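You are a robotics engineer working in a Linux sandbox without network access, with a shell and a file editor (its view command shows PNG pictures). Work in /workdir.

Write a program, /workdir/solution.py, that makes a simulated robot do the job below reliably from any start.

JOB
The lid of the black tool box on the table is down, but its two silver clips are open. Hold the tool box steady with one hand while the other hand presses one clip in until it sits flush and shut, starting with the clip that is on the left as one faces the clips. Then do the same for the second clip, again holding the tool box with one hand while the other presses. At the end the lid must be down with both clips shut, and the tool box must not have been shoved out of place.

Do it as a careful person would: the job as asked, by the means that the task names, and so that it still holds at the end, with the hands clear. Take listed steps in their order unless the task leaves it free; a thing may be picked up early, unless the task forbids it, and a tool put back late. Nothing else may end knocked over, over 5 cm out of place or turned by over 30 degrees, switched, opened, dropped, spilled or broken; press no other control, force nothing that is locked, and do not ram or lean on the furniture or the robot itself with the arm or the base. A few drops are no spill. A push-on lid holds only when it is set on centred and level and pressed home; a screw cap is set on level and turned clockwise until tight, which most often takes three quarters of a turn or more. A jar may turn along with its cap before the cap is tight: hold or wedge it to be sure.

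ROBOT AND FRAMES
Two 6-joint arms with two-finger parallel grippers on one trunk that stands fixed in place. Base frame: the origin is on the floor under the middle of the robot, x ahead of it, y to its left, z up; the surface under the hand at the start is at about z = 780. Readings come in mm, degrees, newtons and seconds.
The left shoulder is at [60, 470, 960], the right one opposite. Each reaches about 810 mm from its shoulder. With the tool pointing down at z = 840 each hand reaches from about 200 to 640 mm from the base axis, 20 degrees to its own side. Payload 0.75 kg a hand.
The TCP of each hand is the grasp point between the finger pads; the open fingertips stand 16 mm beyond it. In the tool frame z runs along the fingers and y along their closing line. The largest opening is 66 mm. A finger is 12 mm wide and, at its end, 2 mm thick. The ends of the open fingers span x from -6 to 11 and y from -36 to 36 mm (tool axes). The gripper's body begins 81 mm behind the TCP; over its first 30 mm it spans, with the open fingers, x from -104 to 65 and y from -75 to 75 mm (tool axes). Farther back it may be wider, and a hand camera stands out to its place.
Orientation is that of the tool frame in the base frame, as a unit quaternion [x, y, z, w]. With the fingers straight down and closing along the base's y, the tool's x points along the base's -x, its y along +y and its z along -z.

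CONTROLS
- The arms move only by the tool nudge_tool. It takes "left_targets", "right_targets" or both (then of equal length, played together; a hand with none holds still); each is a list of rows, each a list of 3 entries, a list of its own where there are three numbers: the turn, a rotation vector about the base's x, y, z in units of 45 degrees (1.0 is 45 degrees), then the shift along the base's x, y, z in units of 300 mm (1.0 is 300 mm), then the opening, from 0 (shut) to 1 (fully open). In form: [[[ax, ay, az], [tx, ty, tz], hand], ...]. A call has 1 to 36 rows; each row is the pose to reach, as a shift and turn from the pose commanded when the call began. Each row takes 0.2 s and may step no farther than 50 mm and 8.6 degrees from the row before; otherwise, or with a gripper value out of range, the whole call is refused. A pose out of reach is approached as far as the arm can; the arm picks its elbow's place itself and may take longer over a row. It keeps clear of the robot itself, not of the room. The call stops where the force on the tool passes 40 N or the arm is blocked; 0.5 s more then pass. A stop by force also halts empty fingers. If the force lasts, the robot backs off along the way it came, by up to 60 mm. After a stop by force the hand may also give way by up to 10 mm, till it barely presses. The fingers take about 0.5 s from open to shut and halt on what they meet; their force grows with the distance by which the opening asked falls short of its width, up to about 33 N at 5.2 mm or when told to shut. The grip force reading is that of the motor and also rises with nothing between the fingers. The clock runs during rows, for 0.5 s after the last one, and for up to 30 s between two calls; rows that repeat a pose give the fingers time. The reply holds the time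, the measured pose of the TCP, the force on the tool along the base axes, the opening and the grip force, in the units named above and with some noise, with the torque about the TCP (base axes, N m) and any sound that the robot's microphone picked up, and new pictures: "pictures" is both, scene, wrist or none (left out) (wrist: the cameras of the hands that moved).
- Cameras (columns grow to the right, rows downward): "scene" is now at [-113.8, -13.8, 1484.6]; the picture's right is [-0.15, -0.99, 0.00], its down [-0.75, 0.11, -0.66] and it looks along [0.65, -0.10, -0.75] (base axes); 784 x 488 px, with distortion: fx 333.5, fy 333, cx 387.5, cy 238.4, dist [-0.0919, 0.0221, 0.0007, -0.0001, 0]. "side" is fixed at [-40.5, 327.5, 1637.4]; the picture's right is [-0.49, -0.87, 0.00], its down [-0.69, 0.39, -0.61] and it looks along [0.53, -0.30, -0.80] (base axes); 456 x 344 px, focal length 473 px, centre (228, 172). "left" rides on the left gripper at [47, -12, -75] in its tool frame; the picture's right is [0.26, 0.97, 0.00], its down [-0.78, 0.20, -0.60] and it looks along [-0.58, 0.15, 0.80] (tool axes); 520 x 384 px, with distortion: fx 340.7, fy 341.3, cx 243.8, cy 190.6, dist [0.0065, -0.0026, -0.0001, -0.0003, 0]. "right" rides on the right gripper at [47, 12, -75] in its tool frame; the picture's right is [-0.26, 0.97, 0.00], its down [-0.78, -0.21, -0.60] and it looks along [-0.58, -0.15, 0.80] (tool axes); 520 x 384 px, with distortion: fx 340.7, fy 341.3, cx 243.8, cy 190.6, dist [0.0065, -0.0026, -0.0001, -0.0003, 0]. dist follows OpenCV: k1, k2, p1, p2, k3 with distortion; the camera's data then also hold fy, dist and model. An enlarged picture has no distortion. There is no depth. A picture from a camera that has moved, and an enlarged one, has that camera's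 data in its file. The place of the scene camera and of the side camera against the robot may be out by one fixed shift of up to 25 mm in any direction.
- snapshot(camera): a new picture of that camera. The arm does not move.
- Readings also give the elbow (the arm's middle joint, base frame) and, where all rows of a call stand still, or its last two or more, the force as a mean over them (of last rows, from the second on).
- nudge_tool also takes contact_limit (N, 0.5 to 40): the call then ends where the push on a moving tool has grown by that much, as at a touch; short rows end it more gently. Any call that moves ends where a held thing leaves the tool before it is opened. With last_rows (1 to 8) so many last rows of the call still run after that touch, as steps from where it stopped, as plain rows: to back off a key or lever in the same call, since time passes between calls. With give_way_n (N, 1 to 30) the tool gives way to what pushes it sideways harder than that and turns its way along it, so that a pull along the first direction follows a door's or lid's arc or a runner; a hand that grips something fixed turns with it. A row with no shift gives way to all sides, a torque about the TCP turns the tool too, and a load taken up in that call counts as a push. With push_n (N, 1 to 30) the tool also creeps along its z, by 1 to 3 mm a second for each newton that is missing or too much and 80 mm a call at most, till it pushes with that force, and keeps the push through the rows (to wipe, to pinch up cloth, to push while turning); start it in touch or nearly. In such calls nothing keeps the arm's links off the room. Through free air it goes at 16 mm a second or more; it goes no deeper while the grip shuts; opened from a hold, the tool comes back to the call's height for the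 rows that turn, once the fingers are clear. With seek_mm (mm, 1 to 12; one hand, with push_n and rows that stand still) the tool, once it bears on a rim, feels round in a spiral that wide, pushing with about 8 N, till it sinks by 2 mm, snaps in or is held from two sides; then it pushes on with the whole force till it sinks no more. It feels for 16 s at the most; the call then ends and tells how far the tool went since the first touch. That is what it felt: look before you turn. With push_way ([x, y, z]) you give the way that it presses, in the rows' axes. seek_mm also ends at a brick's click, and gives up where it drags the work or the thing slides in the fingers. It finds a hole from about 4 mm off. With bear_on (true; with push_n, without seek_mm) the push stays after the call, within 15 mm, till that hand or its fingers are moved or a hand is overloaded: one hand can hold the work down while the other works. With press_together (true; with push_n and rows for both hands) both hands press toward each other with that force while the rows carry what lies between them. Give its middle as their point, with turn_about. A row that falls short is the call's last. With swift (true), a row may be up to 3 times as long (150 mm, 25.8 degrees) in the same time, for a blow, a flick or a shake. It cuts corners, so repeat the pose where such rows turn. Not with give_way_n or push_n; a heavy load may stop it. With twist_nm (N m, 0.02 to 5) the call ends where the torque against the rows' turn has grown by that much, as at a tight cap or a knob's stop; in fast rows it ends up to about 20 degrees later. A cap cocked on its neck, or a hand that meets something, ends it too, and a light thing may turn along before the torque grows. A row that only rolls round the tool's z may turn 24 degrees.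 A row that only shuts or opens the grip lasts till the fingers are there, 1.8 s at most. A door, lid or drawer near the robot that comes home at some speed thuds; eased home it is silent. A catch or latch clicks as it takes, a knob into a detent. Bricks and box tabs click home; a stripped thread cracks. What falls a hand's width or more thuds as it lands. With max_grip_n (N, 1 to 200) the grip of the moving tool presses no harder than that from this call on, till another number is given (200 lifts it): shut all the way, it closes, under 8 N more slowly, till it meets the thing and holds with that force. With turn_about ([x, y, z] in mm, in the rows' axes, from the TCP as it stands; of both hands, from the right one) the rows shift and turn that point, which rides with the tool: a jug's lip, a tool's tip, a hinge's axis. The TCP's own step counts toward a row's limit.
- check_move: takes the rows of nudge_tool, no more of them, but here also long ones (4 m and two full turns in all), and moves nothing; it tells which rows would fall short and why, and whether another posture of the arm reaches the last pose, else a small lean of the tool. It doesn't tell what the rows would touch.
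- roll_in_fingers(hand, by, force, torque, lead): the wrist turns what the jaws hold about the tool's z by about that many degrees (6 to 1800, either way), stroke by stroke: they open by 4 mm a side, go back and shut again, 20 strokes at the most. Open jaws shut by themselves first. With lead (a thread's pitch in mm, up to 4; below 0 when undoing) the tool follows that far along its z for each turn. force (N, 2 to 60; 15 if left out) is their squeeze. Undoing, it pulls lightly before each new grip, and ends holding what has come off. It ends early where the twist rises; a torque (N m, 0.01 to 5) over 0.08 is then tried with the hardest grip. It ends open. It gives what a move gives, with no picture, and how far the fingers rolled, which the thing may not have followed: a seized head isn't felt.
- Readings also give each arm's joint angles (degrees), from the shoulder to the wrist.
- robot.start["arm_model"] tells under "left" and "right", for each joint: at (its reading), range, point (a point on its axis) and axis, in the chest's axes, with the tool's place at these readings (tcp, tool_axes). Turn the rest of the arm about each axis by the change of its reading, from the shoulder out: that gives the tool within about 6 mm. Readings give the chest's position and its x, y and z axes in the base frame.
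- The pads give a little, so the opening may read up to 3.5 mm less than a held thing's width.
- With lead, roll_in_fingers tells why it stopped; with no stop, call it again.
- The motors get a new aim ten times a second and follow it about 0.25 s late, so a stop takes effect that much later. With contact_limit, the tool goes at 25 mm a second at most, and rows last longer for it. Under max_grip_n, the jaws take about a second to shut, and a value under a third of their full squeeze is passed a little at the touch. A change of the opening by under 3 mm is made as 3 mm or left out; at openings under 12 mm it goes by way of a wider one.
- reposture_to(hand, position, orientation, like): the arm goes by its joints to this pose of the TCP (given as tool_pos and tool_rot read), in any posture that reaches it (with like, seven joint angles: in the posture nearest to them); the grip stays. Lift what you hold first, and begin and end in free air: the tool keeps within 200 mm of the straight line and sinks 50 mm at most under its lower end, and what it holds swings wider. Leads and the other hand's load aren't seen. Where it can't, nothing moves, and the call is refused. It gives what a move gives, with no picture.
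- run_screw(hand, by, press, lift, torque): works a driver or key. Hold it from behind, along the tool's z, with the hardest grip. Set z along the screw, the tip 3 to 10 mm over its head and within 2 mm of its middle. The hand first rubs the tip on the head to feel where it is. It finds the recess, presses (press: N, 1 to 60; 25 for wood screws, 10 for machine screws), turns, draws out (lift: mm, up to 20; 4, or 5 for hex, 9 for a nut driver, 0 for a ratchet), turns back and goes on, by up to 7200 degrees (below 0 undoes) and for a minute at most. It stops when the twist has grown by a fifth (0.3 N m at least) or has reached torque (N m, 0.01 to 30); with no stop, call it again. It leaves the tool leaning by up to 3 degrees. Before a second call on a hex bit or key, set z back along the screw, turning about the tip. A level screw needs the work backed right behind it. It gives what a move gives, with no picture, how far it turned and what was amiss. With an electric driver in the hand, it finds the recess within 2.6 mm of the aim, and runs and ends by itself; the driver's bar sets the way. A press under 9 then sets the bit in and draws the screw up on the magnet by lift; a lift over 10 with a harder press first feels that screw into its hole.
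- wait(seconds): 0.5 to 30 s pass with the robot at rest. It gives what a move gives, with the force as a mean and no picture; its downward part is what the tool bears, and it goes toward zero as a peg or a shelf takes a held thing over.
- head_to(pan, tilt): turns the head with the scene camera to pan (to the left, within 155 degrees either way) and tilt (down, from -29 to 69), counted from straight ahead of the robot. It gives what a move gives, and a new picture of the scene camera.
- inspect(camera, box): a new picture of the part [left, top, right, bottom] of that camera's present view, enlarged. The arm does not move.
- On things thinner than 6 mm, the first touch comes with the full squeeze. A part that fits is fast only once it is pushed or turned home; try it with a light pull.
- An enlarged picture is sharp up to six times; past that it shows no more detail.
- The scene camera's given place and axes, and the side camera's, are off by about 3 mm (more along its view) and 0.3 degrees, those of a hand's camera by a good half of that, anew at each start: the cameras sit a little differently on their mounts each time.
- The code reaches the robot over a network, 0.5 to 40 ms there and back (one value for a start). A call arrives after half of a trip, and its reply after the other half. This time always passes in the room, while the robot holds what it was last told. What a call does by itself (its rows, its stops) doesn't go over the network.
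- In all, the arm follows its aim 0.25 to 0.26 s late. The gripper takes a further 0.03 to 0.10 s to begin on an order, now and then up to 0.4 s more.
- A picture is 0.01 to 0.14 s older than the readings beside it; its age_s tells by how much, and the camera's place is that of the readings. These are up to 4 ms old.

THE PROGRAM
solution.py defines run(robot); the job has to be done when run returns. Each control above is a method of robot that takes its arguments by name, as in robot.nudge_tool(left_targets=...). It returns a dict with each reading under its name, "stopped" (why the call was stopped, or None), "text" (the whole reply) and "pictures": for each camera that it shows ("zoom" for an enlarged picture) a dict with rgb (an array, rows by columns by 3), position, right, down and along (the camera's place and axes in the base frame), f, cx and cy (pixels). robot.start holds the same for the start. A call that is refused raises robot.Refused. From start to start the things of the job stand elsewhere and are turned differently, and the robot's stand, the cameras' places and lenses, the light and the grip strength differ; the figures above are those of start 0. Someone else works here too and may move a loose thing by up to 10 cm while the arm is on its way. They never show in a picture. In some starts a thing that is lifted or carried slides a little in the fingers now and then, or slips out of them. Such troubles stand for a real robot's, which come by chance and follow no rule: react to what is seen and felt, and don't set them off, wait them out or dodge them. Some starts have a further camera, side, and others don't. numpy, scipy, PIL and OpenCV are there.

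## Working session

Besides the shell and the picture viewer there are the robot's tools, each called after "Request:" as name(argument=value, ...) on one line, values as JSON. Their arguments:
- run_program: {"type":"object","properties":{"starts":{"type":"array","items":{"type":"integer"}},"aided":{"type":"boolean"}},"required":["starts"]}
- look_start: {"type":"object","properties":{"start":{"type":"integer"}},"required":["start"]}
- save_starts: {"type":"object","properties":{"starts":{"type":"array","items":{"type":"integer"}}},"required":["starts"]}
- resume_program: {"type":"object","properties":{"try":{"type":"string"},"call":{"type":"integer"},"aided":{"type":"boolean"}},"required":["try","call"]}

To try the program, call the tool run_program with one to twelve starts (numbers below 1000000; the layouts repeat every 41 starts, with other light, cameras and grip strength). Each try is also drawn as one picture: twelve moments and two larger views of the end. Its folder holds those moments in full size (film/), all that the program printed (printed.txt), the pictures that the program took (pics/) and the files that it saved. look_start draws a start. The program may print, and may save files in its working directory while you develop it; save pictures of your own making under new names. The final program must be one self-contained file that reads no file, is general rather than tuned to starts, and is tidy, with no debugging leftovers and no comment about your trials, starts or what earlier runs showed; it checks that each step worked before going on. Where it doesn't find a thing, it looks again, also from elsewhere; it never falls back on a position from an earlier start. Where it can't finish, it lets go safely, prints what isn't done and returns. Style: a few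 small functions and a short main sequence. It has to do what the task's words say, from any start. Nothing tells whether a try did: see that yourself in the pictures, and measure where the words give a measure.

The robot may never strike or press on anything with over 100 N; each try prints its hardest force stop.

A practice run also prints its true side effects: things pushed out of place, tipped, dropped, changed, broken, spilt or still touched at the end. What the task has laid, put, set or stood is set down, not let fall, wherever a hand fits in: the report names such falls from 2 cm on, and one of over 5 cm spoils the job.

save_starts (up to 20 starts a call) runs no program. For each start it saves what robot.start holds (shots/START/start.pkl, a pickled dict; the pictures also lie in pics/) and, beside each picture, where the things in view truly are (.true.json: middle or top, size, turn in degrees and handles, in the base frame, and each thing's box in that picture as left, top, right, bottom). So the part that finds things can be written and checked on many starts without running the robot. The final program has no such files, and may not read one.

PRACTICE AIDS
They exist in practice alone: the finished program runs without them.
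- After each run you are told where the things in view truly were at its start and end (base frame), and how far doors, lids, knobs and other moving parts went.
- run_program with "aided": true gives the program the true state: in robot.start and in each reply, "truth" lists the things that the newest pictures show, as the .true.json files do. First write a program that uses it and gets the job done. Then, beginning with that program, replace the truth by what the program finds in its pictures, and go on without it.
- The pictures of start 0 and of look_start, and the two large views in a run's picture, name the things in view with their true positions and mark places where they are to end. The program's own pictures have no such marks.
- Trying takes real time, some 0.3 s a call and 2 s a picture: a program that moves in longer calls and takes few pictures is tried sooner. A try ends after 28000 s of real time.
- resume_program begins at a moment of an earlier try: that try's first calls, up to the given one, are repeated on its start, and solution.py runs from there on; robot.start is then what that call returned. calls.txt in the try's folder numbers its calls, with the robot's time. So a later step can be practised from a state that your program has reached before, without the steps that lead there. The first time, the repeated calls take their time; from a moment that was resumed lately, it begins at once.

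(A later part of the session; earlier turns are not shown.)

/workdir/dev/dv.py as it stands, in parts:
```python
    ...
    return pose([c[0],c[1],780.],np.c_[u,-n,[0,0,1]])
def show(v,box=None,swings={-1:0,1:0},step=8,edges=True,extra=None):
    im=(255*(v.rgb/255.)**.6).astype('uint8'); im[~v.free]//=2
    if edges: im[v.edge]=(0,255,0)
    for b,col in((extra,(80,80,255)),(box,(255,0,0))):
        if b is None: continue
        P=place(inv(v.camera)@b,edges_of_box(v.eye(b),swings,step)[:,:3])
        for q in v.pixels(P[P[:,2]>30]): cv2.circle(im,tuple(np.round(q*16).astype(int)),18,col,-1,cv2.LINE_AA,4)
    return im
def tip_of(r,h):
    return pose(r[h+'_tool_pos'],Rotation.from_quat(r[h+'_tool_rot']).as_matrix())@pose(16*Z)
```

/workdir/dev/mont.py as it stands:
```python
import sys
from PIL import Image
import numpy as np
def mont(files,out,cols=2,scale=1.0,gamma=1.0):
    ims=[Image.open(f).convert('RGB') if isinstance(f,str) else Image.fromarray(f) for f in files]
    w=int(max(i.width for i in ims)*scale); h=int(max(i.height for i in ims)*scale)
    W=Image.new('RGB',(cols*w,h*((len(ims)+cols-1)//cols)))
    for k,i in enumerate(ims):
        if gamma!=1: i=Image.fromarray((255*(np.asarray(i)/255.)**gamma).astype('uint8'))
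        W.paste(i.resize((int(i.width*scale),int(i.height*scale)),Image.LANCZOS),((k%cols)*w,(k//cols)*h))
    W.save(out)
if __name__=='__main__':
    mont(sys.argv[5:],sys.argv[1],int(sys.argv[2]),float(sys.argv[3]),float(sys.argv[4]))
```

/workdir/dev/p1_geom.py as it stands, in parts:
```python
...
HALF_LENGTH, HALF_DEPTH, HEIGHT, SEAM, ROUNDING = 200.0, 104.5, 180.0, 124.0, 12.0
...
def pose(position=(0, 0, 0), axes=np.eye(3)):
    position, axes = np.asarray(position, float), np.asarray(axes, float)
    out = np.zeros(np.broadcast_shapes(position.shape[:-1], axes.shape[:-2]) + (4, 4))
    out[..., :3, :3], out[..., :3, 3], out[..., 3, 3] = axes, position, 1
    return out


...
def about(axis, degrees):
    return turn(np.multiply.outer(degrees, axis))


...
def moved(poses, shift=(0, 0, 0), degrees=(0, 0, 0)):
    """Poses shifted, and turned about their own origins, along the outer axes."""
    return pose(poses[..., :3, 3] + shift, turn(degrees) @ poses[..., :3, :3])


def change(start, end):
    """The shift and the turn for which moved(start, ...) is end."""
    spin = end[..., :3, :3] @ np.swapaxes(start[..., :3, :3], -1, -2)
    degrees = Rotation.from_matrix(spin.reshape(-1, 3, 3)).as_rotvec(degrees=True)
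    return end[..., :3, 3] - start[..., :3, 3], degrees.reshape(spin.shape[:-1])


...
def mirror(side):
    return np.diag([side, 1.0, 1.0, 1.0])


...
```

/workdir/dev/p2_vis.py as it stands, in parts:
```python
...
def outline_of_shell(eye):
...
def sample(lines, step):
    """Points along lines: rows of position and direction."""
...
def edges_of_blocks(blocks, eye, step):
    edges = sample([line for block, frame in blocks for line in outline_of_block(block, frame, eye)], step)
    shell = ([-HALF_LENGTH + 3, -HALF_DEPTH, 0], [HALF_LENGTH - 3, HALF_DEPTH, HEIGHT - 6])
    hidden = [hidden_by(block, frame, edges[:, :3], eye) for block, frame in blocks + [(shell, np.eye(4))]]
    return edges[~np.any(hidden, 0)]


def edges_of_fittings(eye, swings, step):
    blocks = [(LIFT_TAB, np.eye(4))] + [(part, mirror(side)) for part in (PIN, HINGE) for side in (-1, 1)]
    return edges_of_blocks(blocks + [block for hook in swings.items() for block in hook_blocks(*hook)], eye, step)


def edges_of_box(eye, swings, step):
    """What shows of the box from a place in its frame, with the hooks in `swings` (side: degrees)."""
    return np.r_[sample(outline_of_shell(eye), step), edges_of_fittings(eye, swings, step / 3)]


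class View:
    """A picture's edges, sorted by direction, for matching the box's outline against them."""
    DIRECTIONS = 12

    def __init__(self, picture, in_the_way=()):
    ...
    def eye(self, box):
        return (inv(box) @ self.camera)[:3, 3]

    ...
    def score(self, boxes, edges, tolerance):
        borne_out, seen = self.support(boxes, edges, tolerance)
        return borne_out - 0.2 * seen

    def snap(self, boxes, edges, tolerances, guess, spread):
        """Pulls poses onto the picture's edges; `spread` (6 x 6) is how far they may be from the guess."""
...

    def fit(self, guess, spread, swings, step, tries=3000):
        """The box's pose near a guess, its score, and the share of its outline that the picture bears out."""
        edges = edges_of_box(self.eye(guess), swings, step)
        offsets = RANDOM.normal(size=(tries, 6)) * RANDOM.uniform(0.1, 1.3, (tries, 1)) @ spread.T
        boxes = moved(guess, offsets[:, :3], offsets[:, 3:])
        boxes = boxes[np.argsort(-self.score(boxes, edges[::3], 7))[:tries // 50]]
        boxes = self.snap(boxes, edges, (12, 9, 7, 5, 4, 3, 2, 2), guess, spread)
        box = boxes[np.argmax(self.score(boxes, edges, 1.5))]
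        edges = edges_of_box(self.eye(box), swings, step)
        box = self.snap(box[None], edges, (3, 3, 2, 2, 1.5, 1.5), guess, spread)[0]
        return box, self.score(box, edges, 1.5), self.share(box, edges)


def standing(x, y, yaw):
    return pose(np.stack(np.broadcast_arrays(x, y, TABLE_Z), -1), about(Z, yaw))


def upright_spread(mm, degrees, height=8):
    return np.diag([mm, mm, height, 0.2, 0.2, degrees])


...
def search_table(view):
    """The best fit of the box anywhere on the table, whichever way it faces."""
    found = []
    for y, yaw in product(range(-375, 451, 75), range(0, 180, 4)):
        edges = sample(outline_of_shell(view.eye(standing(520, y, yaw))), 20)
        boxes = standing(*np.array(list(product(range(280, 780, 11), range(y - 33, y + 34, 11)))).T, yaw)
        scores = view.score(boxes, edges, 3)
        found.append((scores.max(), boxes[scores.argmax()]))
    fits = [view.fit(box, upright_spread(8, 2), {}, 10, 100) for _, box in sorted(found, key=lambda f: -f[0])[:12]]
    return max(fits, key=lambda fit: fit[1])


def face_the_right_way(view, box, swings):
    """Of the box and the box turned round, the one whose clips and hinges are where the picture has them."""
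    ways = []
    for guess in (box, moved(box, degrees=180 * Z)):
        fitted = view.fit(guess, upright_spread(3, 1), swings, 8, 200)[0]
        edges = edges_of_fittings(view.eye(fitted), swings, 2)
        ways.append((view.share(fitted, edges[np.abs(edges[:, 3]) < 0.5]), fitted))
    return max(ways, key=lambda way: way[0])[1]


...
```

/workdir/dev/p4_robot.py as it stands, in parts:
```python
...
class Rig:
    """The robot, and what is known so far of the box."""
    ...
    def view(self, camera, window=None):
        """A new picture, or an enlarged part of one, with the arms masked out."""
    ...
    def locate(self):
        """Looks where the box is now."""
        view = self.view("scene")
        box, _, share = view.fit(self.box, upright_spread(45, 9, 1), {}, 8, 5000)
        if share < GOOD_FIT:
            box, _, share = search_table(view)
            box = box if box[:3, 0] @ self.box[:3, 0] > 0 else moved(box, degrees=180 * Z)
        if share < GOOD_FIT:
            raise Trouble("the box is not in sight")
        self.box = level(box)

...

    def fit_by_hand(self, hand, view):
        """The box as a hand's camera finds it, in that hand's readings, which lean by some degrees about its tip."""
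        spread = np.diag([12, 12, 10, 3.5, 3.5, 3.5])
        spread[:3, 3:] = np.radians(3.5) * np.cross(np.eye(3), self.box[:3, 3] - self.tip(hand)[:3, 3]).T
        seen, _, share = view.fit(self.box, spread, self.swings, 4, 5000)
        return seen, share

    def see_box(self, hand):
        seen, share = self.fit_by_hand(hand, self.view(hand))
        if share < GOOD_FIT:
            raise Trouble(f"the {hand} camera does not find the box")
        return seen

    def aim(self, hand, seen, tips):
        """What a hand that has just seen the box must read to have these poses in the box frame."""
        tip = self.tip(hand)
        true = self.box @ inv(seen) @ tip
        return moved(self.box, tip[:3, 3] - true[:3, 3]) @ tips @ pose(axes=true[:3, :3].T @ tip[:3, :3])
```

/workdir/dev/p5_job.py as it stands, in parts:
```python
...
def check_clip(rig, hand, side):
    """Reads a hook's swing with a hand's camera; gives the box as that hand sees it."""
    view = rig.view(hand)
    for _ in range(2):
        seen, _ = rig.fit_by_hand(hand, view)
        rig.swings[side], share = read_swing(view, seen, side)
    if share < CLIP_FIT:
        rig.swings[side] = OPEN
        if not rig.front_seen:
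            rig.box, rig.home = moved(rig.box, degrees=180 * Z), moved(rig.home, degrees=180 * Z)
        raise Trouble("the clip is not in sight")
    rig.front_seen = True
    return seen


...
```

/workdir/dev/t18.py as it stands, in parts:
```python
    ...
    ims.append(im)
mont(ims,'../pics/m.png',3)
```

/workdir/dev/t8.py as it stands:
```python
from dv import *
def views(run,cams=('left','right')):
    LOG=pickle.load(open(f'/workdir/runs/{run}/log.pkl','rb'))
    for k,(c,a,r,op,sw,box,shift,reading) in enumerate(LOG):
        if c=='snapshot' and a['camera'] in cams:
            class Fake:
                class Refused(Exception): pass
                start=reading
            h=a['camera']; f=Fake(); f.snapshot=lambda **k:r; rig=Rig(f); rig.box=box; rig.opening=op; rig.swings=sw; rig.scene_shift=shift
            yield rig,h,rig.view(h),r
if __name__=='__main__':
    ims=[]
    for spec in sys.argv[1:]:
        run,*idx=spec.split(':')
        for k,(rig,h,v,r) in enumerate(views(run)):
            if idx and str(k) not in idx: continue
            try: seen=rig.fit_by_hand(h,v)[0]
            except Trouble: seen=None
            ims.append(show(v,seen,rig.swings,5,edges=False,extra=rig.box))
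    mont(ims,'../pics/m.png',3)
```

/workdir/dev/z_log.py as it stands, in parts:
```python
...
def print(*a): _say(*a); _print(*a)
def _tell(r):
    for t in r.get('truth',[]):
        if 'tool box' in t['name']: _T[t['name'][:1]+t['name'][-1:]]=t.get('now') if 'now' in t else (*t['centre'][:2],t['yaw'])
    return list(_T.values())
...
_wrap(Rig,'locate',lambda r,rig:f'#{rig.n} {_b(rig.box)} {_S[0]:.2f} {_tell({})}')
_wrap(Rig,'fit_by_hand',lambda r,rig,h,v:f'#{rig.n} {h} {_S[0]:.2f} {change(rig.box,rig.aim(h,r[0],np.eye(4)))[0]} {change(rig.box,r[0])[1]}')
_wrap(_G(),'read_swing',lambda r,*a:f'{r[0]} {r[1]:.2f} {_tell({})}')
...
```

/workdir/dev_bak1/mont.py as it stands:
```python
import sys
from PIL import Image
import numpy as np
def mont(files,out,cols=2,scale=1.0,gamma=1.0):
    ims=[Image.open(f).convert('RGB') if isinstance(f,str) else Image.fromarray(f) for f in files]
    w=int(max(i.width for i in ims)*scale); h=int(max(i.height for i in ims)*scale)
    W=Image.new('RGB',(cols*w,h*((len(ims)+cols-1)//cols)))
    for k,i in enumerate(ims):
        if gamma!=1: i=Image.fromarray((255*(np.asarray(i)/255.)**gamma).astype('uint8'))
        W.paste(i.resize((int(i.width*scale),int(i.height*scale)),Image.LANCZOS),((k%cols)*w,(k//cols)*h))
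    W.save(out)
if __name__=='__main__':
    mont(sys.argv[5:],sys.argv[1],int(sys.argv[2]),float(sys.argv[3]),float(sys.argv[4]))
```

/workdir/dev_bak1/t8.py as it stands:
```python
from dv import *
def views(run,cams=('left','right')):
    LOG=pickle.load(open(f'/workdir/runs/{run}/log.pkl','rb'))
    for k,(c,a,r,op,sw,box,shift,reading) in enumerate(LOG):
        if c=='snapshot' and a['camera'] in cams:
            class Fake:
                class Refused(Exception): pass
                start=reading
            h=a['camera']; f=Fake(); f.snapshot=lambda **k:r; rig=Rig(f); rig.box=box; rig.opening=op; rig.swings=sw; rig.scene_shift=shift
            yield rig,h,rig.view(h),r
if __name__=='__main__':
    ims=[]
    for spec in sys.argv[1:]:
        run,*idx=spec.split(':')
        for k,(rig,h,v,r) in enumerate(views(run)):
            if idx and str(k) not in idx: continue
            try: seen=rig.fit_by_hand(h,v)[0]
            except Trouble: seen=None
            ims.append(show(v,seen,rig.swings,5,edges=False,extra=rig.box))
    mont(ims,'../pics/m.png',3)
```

View /workdir/pics/m.png

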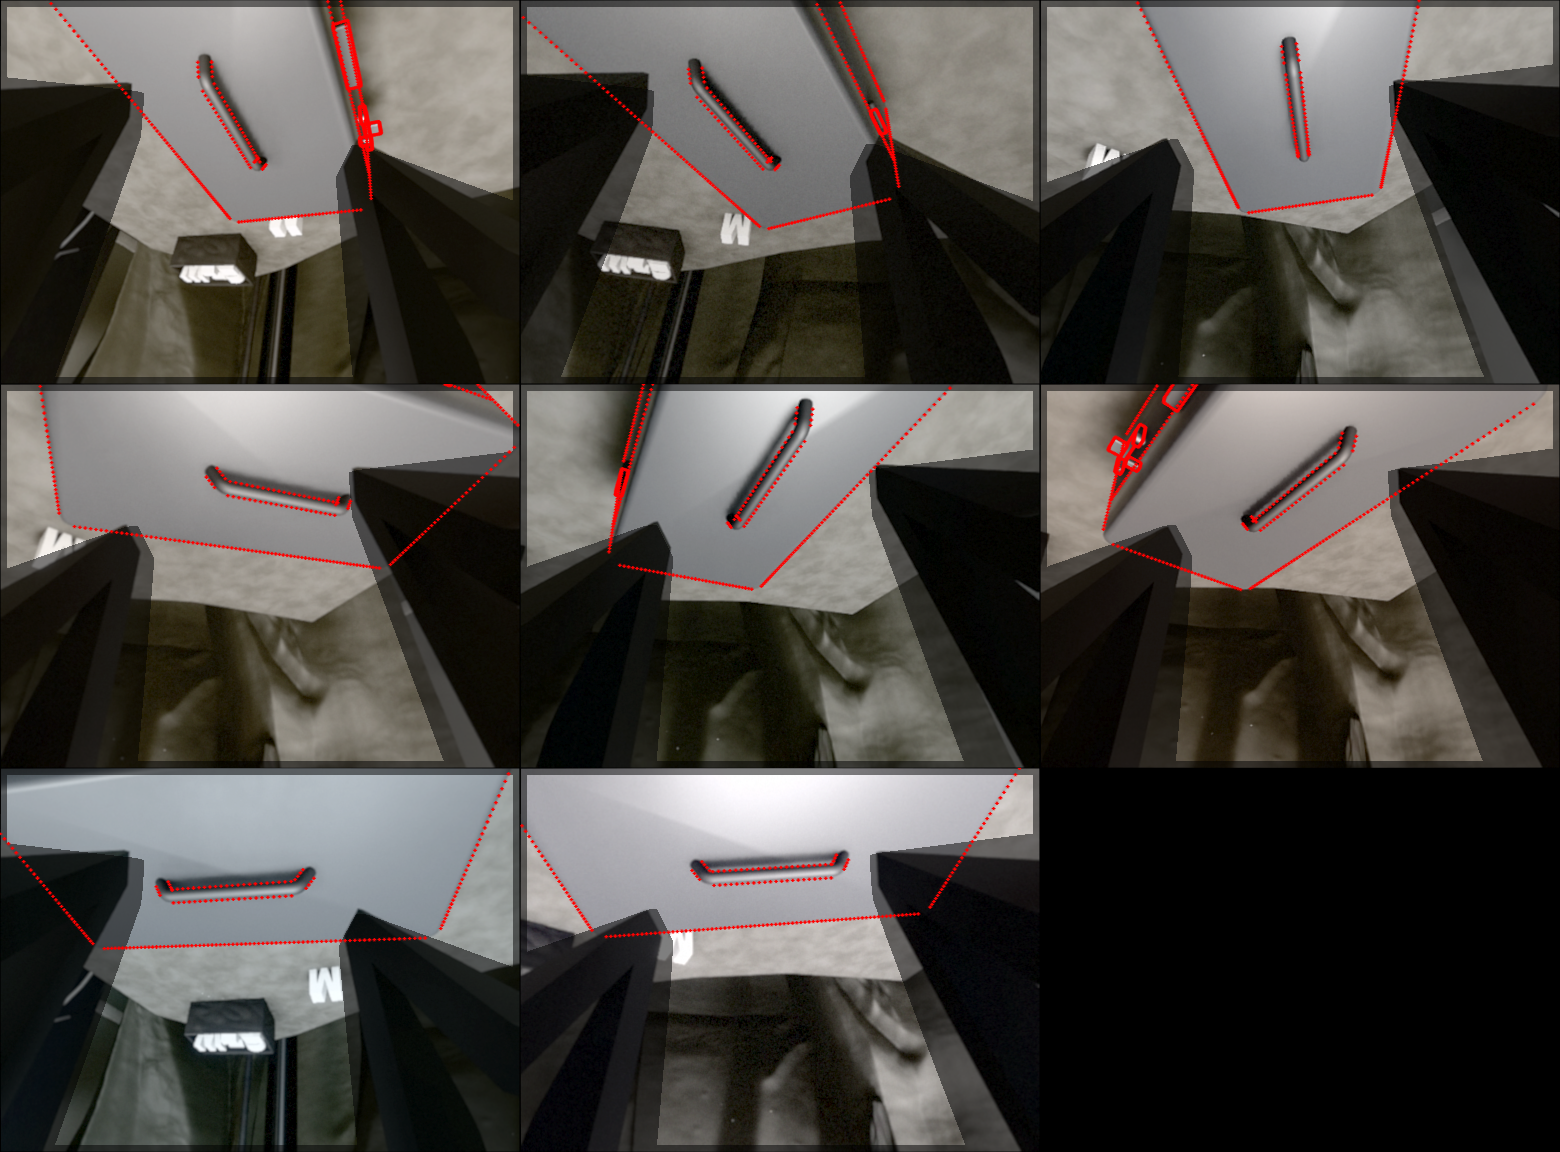

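```bash
cd /workdir/dev; python - <<'E'
import re
s=open('p2_vis.py').read()
s=s.replace('''def edges_of_box(eye, swings, step):
    """What shows of the box from a place in its frame, with the hooks in `swings` (side: degrees)."""
    return np.r_[sample(outline_of_shell(eye), step), edges_of_fittings(eye, swings, step / 3)]
''','''def edges_of_box(eye, swings, step):
    """What shows of the box from a place in its frame, with the hooks in `swings` (side: degrees)."""
    return np.r_[sample(outline_of_shell(eye), step), edges_of_fittings(eye, swings, step / 3)]


def edges_of_lid(eye):
    edges = sample(outline_of_shell(eye), 3)
    return edges[edges[:, 2] > HEIGHT - ROUNDING]
''')
s=s.replace('''    def fit(self, guess, spread, swings, step, tries=3000):
        """The box's pose near a guess, its score, and the share of its outline that the picture bears out."""
        edges = edges_of_box(self.eye(guess), swings, step)
''','''    def fit(self, guess, spread, outline, tries):
        """The box's pose near a guess, its score, and the share of its outline that the picture bears out."""
        edges = outline(self.eye(guess))
''')
s=s.replace("        edges = edges_of_box(self.eye(box), swings, step)\n","        edges = outline(self.eye(box))\n")
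s=s.replace('''def edges_of_box(eye, swings, step):
    """What shows of the box from a place in its frame, with the hooks in `swings` (side: degrees)."""
    return np.r_[sample(outline_of_shell(eye), step), edges_of_fittings(eye, swings, step / 3)]
''','''def whole_box(step, swings=()):
    """Gives what shows of the box from a place in its frame, with the hooks in `swings` (side: degrees)."""
    return lambda eye: np.r_[sample(outline_of_shell(eye), step), edges_of_fittings(eye, dict(swings), step / 3)]
''')
s=s.replace("def edges_of_lid(eye):","def lid_alone(eye):")
s=s.replace("view.fit(box, upright_spread(8, 2), {}, 10, 100)","view.fit(box, upright_spread(8, 2), whole_box(10), 100)")
s=s.replace("view.fit(guess, upright_spread(3, 1), swings, 8, 200)","view.fit(guess, upright_spread(3, 1), whole_box(8, swings), 200)")
open('p2_vis.py','w').write(s)
s=open('p4_robot.py').read()
s=s.replace("view.fit(self.box, upright_spread(45, 9, 1), {}, 8, 5000)","view.fit(self.box, upright_spread(45, 9, 1), whole_box(8), 5000)")
s=s.replace('''    def fit_by_hand(self, hand, view):''','''    def fit_by_hand(self, hand, view, outline, doubt=12):''')
s=s.replace("spread = np.diag([12, 12, 10, 3.5, 3.5, 3.5])","spread = np.diag([doubt, doubt, 10, 3.5, 3.5, 3.5])")
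s=s.replace("view.fit(self.box, spread, self.swings, 4, 5000)","view.fit(self.box, spread, outline, 15000)")
s=s.replace('''    def see_box(self, hand):
        seen, share = self.fit_by_hand(hand, self.view(hand))''','''    def see_lid(self, hand):
        seen, share = self.fit_by_hand(hand, self.view(hand), lid_alone, 20)''')
open('p4_robot.py','w').write(s)
s=open('p5_job.py').read()
s=s.replace("see_box","see_lid").replace("rig.fit_by_hand(hand, view)","rig.fit_by_hand(hand, view, whole_box(4, rig.swings))")
open('p5_job.py','w').write(s)
s=open('dv.py').read()
s=s.replace("def show(","def edges_of_box(eye,swings,step): return whole_box(step,swings)(eye)\ndef show(")
open('dv.py','w').write(s)
s=open('t8.py').read()
s=s.replace("rig.fit_by_hand(h,v)[0]","rig.fit_by_hand(h,v,*((lid_alone,20) if v.eye(rig.box)[2]>330 and abs(v.eye(rig.box)[1])<260 else (whole_box(4,rig.swings),)))[0]")
open('t8.py','w').write(s)
s=open('z_log.py').read()
s=s.replace("lambda r,rig,h,v:","lambda r,rig,h,v,*a:")
open('z_log.py','w').write(s)
E
cat > t20.py <<'E'
from t8 import *
# survey and handle views: perturb the guess, list the error of the result
runs=[r.split('/')[-1] for r in sorted(glob.glob('/workdir/runs/015*'))]
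for run in runs:
  for n,(rig,h,v,r) in enumerate(views(run)):
    T={t['name']:t for t in r['truth']}
    tb=[t for n_,t in T.items() if n_=='tool box']
    if not tb or v.eye(rig.box)[2]<300 : continue
    true=standing(*tb[0]['centre'][:2],np.degrees(np.arctan2(rig.box[1,0],rig.box[0,0])))
    out=[]
    for k in range(6):
        rig.box=moved(true,(28 if n==0 else 15)*about(Z,k*60)[:,0])
        seen,share=rig.fit_by_hand(h,v,lid_alone,20); e=change(true,rig.aim(h,seen,np.eye(4)))[0]; out.append('%.2f (%.0f %.0f %.0f)'%(share,*e))
    print(run,n,h,v.eye(true),' '.join(out),flush=True)
E
timeout 560 python t20.py
```

```text
015_start0 0 left [ 203.  -142.9  440.6] 0.57 (17 -4 -3) 0.60 (5 -2 -1) 0.59 (-1 5 4) 0.60 (3 -3 -2) 0.59 (5 -6 -4) 0.59 (7 -6 -3)
015_start10 0 left [-165.1  172.4  446.3] 0.51 (15 0 -4) 0.51 (16 4 -3) 0.54 (1 -3 -0) 0.53 (0 -5 -2) 0.54 (3 -7 -3) 0.53 (4 -7 -3)
015_start10 3 left [-107.8   -9.6  308.3] 0.61 (1 -3 4) 0.61 (1 -3 4) 0.63 (-1 -4 4) 0.63 (-5 -5 4) 0.63 (-4 -5 4) 0.63 (-1 -4 4)
015_start12 0 right [237.4  -2.3 429.1] 0.73 (-2 4 4) 0.73 (-1 5 4) 0.73 (-3 3 3) 0.73 (-7 -0 2) 0.73 (-7 -0 2) 0.73 (-4 2 3)
015_start3 0 right [-116.4  189.2  429.5] 0.63 (0 1 4) 0.64 (0 2 4) 0.64 (-0 2 4) 0.64 (-0 1 4) 0.64 (0 0 4) 0.64 (0 0 4)
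015_start3 1 right [-162.3   46.7  321.8] 0.60 (1 2 4) 0.60 (1 3 4) 0.60 (1 3 4) 0.60 (1 3 4) 0.60 (2 0 4) 0.59 (2 1 4)
015_start3 8 left [176.7  12.6 302.7] 0.69 (0 3 3) 0.69 (-0 5 3) 0.69 (-1 6 3) 0.69 (-0 4 3) 0.69 (1 2 3) 0.69 (1 1 3)
015_start5 0 right [170.7 120.4 430.1] 0.61 (32 2 -0) 0.66 (2 4 0) 0.67 (1 5 0) 0.66 (0 3 1) 0.66 (1 3 2) 0.66 (2 3 1)
015_start7 0 right [-142.5 -190.6  427.8] 0.65 (0 -10 -1) 0.65 (-0 -8 -2) 0.66 (-2 -8 -2) 0.66 (-2 -10 -0) 0.66 (-2 -11 1) 0.66 (-1 -11 0)
015_start8 0 left [ -71.1 -203.4  419.7] 0.65 (-1 3 2) 0.65 (-1 4 2) 0.65 (-2 4 2) 0.65 (-2 2 2) 0.60 (-3 -4 -1) 0.65 (-2 2 2)
015_start8 4 left [140.9   7.3 304.1] 0.75 (4 7 4) 0.75 (5 10 3) 0.76 (5 9 4) 0.75 (3 6 4) 0.75 (3 4 4) 0.75 (3 5 4)
015_start8 7 left [  7.7  -8.8 351.7] 0.79 (4 9 4) 0.79 (4 10 4) 0.75 (1 7 -0) 0.72 (2 1 2) 0.75 (2 6 -1) 0.75 (2 0 0)
015_start9 0 right [-37.5 218.3 429. ] 0.61 (1 -1 3) 0.61 (-0 0 3) 0.61 (-1 1 3) 0.61 (-0 -0 3) 0.61 (0 -2 3) 0.61 (1 -2 3)
015_start9 1 right [-153.9   73.9  304.4] 0.51 (3 -2 2) 0.51 (2 -2 2) 0.51 (2 -2 2) 0.51 (2 -2 2) 0.51 (2 -2 3) 0.51 (2 -2 2)
015_start9 4 right [-50.4  28.9 346.1] 0.73 (3 -4 -2) 0.72 (3 -3 -2) 0.72 (2 -3 -1) 0.73 (2 -3 -1) 0.73 (2 -4 -1) 0.73 (3 -4 -2)
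```

```bash
cd /workdir/dev; cat > t20.py <<'E'
from t8 import *
# survey and handle views: perturb the guess, list the error of the result
runs=[r.split('/')[-1] for r in sorted(glob.glob('/workdir/runs/015*'))]
for run in runs:
    rig,h,v,r=next(views(run))
    T={t['name']:t for t in r['truth']}
    tb=[t for n_,t in T.items() if n_=='tool box']
    true=standing(*tb[0]['centre'][:2],np.degrees(np.arctan2(rig.box[1,0],rig.box[0,0])))
    out=[]
    for k in range(6):
        rig.box=moved(true,28*about(Z,k*60)[:,0]); o=''
        for it in range(3):
            seen,share=rig.fit_by_hand(h,v,lid_alone,20); e=change(true,rig.aim(h,seen,np.eye(4)))[0]
            rig.box=moved(true,e*(1,1,0)); o+='%.0f '%norm(e[:2])
        out.append('%.2f [%s]'%(share,o))
    print(run,h,v.eye(true),' '.join(out),flush=True)
E
timeout 560 python t20.py
```

```text
015_start0 left [ 203.  -142.9  440.6] 0.59 [18 9 7 ] 0.60 [5 7 7 ] 0.60 [4 5 7 ] 0.60 [4 6 7 ] 0.60 [7 7 7 ] 0.60 [9 7 7 ]
015_start10 left [-165.1  172.4  446.3] 0.53 [15 7 7 ] 0.53 [17 7 7 ] 0.53 [3 7 7 ] 0.53 [5 7 7 ] 0.53 [8 7 7 ] 0.53 [8 7 7 ]
015_start12 right [237.4  -2.3 429.1] 0.73 [5 4 4 ] 0.73 [5 4 4 ] 0.73 [5 4 4 ] 0.73 [7 4 4 ] 0.73 [7 4 4 ] 0.73 [4 4 4 ]
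015_start3 right [-116.4  189.2  429.5] 0.63 [1 1 1 ] 0.64 [2 1 1 ] 0.64 [2 1 1 ] 0.64 [2 1 1 ] 0.64 [0 1 1 ] 0.64 [0 1 1 ]
015_start5 right [170.7 120.4 430.1] 0.61 [32 33 33 ] 0.65 [5 4 4 ] 0.66 [5 4 4 ] 0.66 [3 4 4 ] 0.65 [3 4 4 ] 0.66 [4 4 4 ]
015_start7 right [-142.5 -190.6  427.8] 0.66 [10 10 10 ] 0.66 [8 10 10 ] 0.66 [9 10 10 ] 0.66 [10 10 10 ] 0.66 [11 10 10 ] 0.66 [11 10 10 ]
015_start8 left [ -71.1 -203.4  419.7] 0.65 [3 3 3 ] 0.65 [4 3 3 ] 0.65 [4 3 3 ] 0.65 [3 3 3 ] 0.65 [5 3 3 ] 0.65 [2 3 3 ]
015_start9 right [-37.5 218.3 429. ] 0.61 [1 1 1 ] 0.61 [0 1 1 ] 0.61 [1 10 1 ] 0.61 [1 1 1 ] 0.61 [2 1 1 ] 0.61 [2 1 1 ]
```

```bash
cd /workdir/dev; python - <<'E'
s=open('p2_vis.py').read()
old=s[s.index("        boxes = boxes[np.argsort(-self.score(boxes, edges[::3], 7))"):s.index("def standing(")]
new='''        boxes = boxes[np.argsort(-self.score(boxes, edges[::3], 7))[:tries // 50]]
        for tolerances in ((12, 9, 7, 5, 4, 3, 2, 2), (7, 5, 4, 3, 2, 2)):
            boxes = self.snap(boxes, edges, tolerances, guess, spread)
            box = boxes[np.argmax(self.score(boxes, edges, 1.5))]
            edges = outline(self.eye(box))
            boxes = moved(box, np.outer(np.arange(-48, 49, 4), box[:3, 0]))     # long edges leave this way loose
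        box = self.snap(box[None], edges, (3, 3, 2, 2, 1.5, 1.5), guess, spread)[0]
        return box, self.score(box, edges, 1.5), self.share(box, edges)


'''
s=s.replace(old,new); open('p2_vis.py','w').write(s)
E
timeout 560 python t20.py
```

```text
015_start0 left [ 203.  -142.9  440.6] 0.59 [18 9 8 ] 0.59 [6 7 7 ] 0.59 [5 5 7 ] 0.59 [4 7 7 ] 0.59 [7 7 7 ] 0.59 [9 8 7 ]
015_start10 left [-165.1  172.4  446.3] 0.53 [8 7 7 ] 0.53 [6 7 7 ] 0.53 [3 7 7 ] 0.53 [5 7 7 ] 0.53 [8 7 7 ] 0.53 [8 7 7 ]
015_start12 right [237.4  -2.3 429.1] 0.73 [5 4 5 ] 0.73 [5 4 5 ] 0.73 [4 4 5 ] 0.73 [7 5 4 ] 0.73 [7 5 4 ] 0.73 [4 4 4 ]
015_start3 right [-116.4  189.2  429.5] 0.63 [1 1 1 ] 0.63 [2 1 1 ] 0.63 [2 1 1 ] 0.63 [2 1 1 ] 0.63 [0 1 1 ] 0.63 [0 1 1 ]
015_start5 right [170.7 120.4 430.1] 0.66 [5 4 4 ] 0.66 [5 4 4 ] 0.66 [5 4 4 ] 0.66 [4 4 4 ] 0.66 [3 4 4 ] 0.65 [4 4 4 ]
015_start7 right [-142.5 -190.6  427.8] 0.66 [10 10 10 ] 0.66 [8 10 10 ] 0.66 [9 10 10 ] 0.66 [10 10 10 ] 0.66 [11 10 10 ] 0.66 [11 10 10 ]
015_start8 left [ -71.1 -203.4  419.7] 0.65 [3 3 3 ] 0.65 [4 3 3 ] 0.65 [4 3 3 ] 0.65 [3 3 3 ] 0.65 [3 3 3 ] 0.65 [3 3 3 ]
015_start9 right [-37.5 218.3 429. ] 0.61 [1 0 1 ] 0.61 [0 1 1 ] 0.61 [1 10 1 ] 0.61 [1 1 1 ] 0.61 [2 0 1 ] 0.61 [2 1 1 ]
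```

```bash
cd /workdir/dev; cat > t21.py <<'E'
from dv import *
def zooms(run):
    LOG=pickle.load(open(f'/workdir/runs/{run}/log.pkl','rb'))
    k=[i for i,L in enumerate(LOG) if L[0]=='inspect'][0]
    c,a,r,op,sw,box,shift,reading=LOG[k]
    class Fake:
        class Refused(Exception): pass
        start=reading
    f=Fake(); f.inspect=lambda **k:r; rig=Rig(f); rig.scene_shift=shift
    box=next(L[5] for L in LOG[k+1:] if L[5] is not None)
    T=[t for t in r['truth'] if t['name']=='tool box'][0]
    if np.cos(np.radians(T['yaw'])-np.arctan2(box[1,0],box[0,0]))<0: box=moved(box,degrees=180*Z)
    return rig,rig.view('scene',a['box']),box
if __name__=='__main__':
  ims=[]
  for run in sys.argv[1:]:
    rig,v,box=zooms(run); o=[]
    for guess in (box, moved(box, degrees=180 * Z)):
        fitted,sc,sh = v.fit(guess, upright_spread(3, 1), whole_box(8,rig.swings), 200)
        edges = edges_of_fittings(v.eye(fitted), rig.swings, 2); e=edges[np.abs(edges[:, 3]) < 0.5]
        o.append('%.2f n%d %.1f'%(v.share(fitted,e),len(e),v.score(fitted,e,1.5)))
        if len(sys.argv)<4: ims.append(show(v,fitted,rig.swings,8,edges=False))
    if len(sys.argv)<4: ims.append(show(v,edges=False))
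    print(run,v.eye(box),o)
  if ims: mont(ims,'../pics/m.png',3)
E
python t21.py $(cd ../runs; ls -d 014* 015*); python t21.py 015_start8 015_start3
```

```text
014_start0 [551.8 112.9 712.5] ['0.34 n28 5.6', '0.23 n216 8.2']
014_start1 [-321.2 -535.1  709.8] ['0.52 n217 71.8', '0.01 n28 -5.4']
014_start14 [-220.   550.   712.5] ['0.04 n28 -4.2', '0.00 n218 -43.5']
014_start2 [559.8   2.  703.1] ['0.34 n45 8.0', '0.00 n46 -9.2']
014_start3 [215.7 551.2 709.8] ['0.06 n28 -3.7', '0.00 n218 -43.6']
014_start4 [ 355.9 -534.7  712.1] ['0.51 n216 68.6', '0.03 n28 -4.5']
015_start0 [551.7 112.7 712.4] ['0.33 n28 5.4', '0.24 n216 9.0']
015_start10 [-615.7  -21.   709.6] ['0.55 n71 27.5', '0.03 n37 -6.1']
015_start12 [ 391.9 -408.7  711.4] ['0.48 n215 63.2', '0.21 n28 1.2']
015_start3 [215.8 551.  709.6] ['0.05 n28 -3.9', '0.00 n218 -43.6']
015_start5 [573.5 -89.5 708.9] ['0.55 n197 70.8', '0.22 n21 1.6']
015_start7 [-594.2  -67.4  710.7] ['0.45 n133 34.8', '0.22 n30 1.5']
015_start8 [-291.2  456.2  705.7] ['0.01 n28 -5.2', '0.02 n217 -38.0']
015_start9 [337.9 511.5 709.2] ['0.06 n28 -3.7', '0.00 n216 -42.5']
015_start8 [-291.2  456.2  705.7] ['0.01 n28 -5.2', '0.02 n217 -38.0']
015_start3 [215.8 551.  709.6] ['0.05 n28 -3.9', '0.00 n218 -43.6']
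```

View /workdir/pics/m.png

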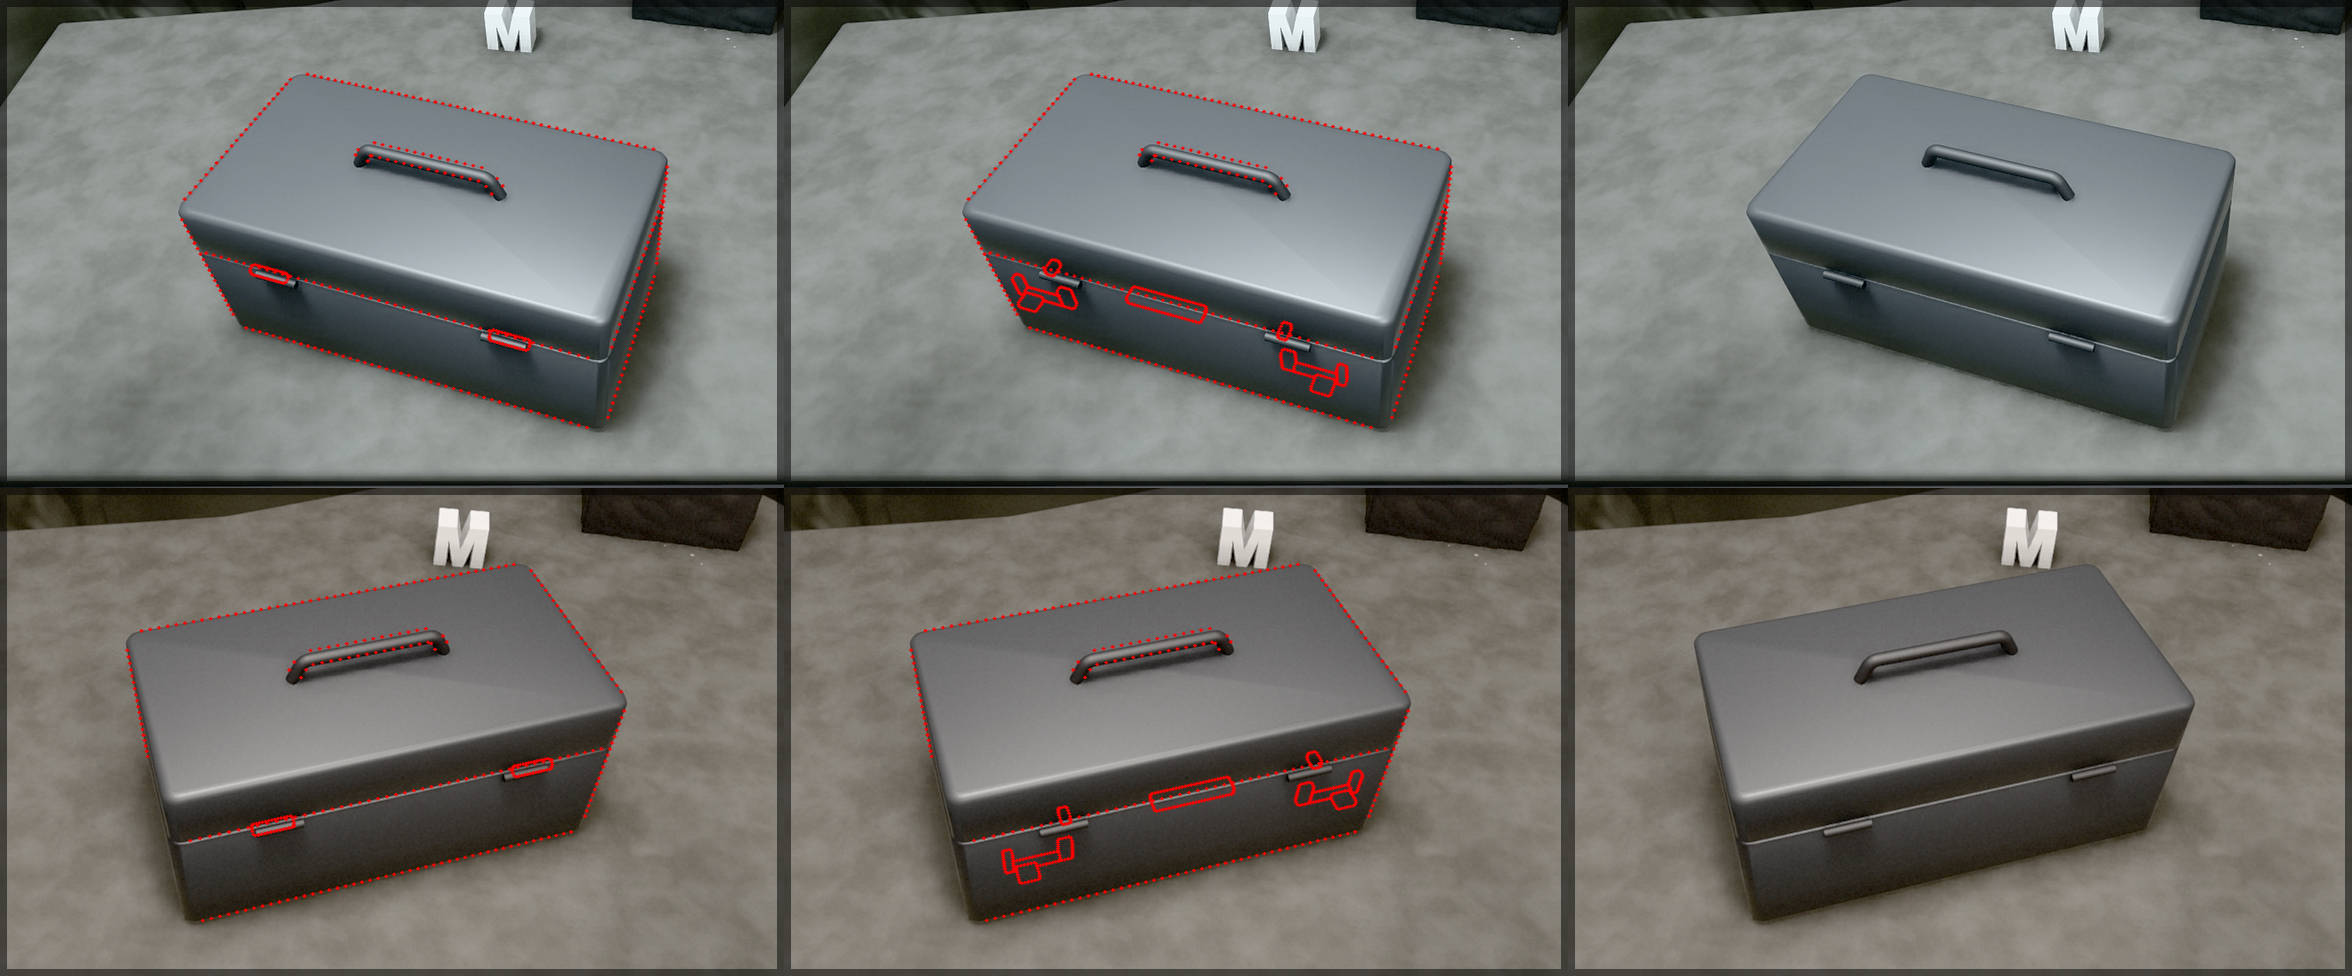

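```bash
cd /workdir/dev; cat > t22.py <<'E'
from t21 import *
data=[]
for run in ['014_start14','014_start3','015_start8','015_start9']:
    rig,v,box=zooms(run)
    data.append((v,v.fit(box, upright_spread(3, 1), whole_box(8,rig.swings), 200)[0]))
res=[]
for x0,x1,z0,d in product(range(86,102,2),range(124,138,2),range(112,124,2),(6,8)):
    blk=([x0,104.5,z0],[x1,104.5+d,z0+d]); sc=[]
    for v,b in data:
        e=edges_of_blocks([(blk,mirror(s)) for s in(-1,1)],v.eye(b),2); sc.append((v.share(b,e[np.abs(e[:,3])<.5]),v.share(b,e)))
    res.append((np.mean(sc),blk,np.round(sc,2).tolist()))
for r in sorted(res,key=lambda r:-r[0])[:6]: print(r)
E
python t22.py
```

```text
(np.float64(0.4591135939892171), ([90, 104.5, 118], [130, 110.5, 124]), [[0.33, 0.57], [0.33, 0.69], [0.32, 0.56], [0.32, 0.54]])
(np.float64(0.45414677840531215), ([92, 104.5, 118], [130, 110.5, 124]), [[0.34, 0.58], [0.3, 0.69], [0.31, 0.56], [0.33, 0.54]])
(np.float64(0.4345985112714643), ([90, 104.5, 112], [132, 110.5, 118]), [[0.4, 0.47], [0.38, 0.55], [0.45, 0.5], [0.29, 0.43]])
(np.float64(0.43249240169438274), ([90, 104.5, 120], [130, 110.5, 126]), [[0.29, 0.65], [0.29, 0.58], [0.26, 0.52], [0.28, 0.59]])
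(np.float64(0.42936132543057076), ([90, 104.5, 114], [130, 110.5, 120]), [[0.4, 0.44], [0.39, 0.48], [0.45, 0.4], [0.4, 0.48]])
(np.float64(0.4271215072624327), ([90, 104.5, 114], [132, 110.5, 120]), [[0.43, 0.45], [0.39, 0.47], [0.42, 0.4], [0.39, 0.48]])
```

```bash
cd /workdir/dev; sed -i 's/^HINGE = .*/HINGE = ([90, 104.5, 118], [130, 110.5, 124])/' p1_geom.py; python t21.py $(cd ../runs; ls -d 015*); cat > t23.py <<'E'
from dv import *
# collect strokes: finger pose in the box frame (by the hand camera's fit) and the hook's true swing
def strokes(run):
    LOG=pickle.load(open(f'/workdir/runs/{run}/log.pkl','rb')); out=[]
    for k,(c,a,r,op,sw,box,shift,reading) in enumerate(LOG):
        if c=='snapshot' and a['camera']!='scene':
            h=a['camera']; seq=[]
            for L in LOG[k+1:]:
                if L[0]!='nudge_tool' or h+'_targets' not in L[1]: break
                seq.append(L)
            P=[i for i,L in enumerate(seq) if L[1].get('push_n',0)>=7 and abs(L[1]['push_way'][2])<.1]
            if not P: continue
            class Fake:
                class Refused(Exception): pass
                start=reading
            f=Fake(); f.snapshot=lambda **k:r; rig=Rig(f); rig.box=box; rig.opening=op; rig.swings=dict(sw); rig.scene_shift=shift
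            side=-int(np.sign(np.dot(seq[P[0]][1]['push_way'],box[:3,0])))
            nm=('left' if side<0 else 'right')+' tool box hook'
            def sw_(L):
                t=[x for x in L[2]['truth'] if x['name']==nm]; return 90-t[0]['now'] if t else np.nan
            rig.swings[side]=np.nan_to_num(sw_(seq[0])); seen=rig.fit_by_hand(h,rig.view(h),whole_box(4,rig.swings))[0]
            tip=rig.tip(h); true=box@inv(seen)@tip
            A=inv(moved(box,tip[:3,3]-true[:3,3])); B=inv(pose(axes=true[:3,:3].T@tip[:3,:3]))
            out.append((run,h,side,np.array([A@tip_of(L[7],h)@B for L in seq[:P[0]+1]]),np.array([sw_(L) for L in seq[:P[0]+1]])))
    return out
if __name__=='__main__':
    S=[s for run in sys.argv[2:] for s in strokes(run)]
    pickle.dump(S,open(sys.argv[1],'wb')); print(len(S))
E
python t23.py /tmp/S15.pkl $(cd ../runs; ls -d 014* 015*)
```

```text
015_start0 [551.7 112.7 712.4] ['0.37 n24 6.0', '0.24 n216 9.0']
015_start10 [-615.7  -21.   709.6] ['0.55 n71 27.5', '0.03 n37 -6.1']
015_start12 [ 391.9 -408.7  711.4] ['0.48 n215 63.2', '0.05 n24 -3.4']
015_start3 [215.8 551.  709.6] ['0.30 n24 4.0', '0.00 n218 -43.6']
015_start5 [573.5 -89.5 708.9] ['0.55 n197 70.8', '0.25 n19 2.3']
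015_start7 [-594.2  -67.4  710.7] ['0.45 n133 34.8', '0.14 n26 -0.8']
015_start8 [-291.2  456.2  705.7] ['0.31 n24 4.3', '0.02 n217 -38.0']
015_start9 [337.9 511.5 709.2] ['0.33 n24 4.7', '0.00 n216 -42.5']
37
```

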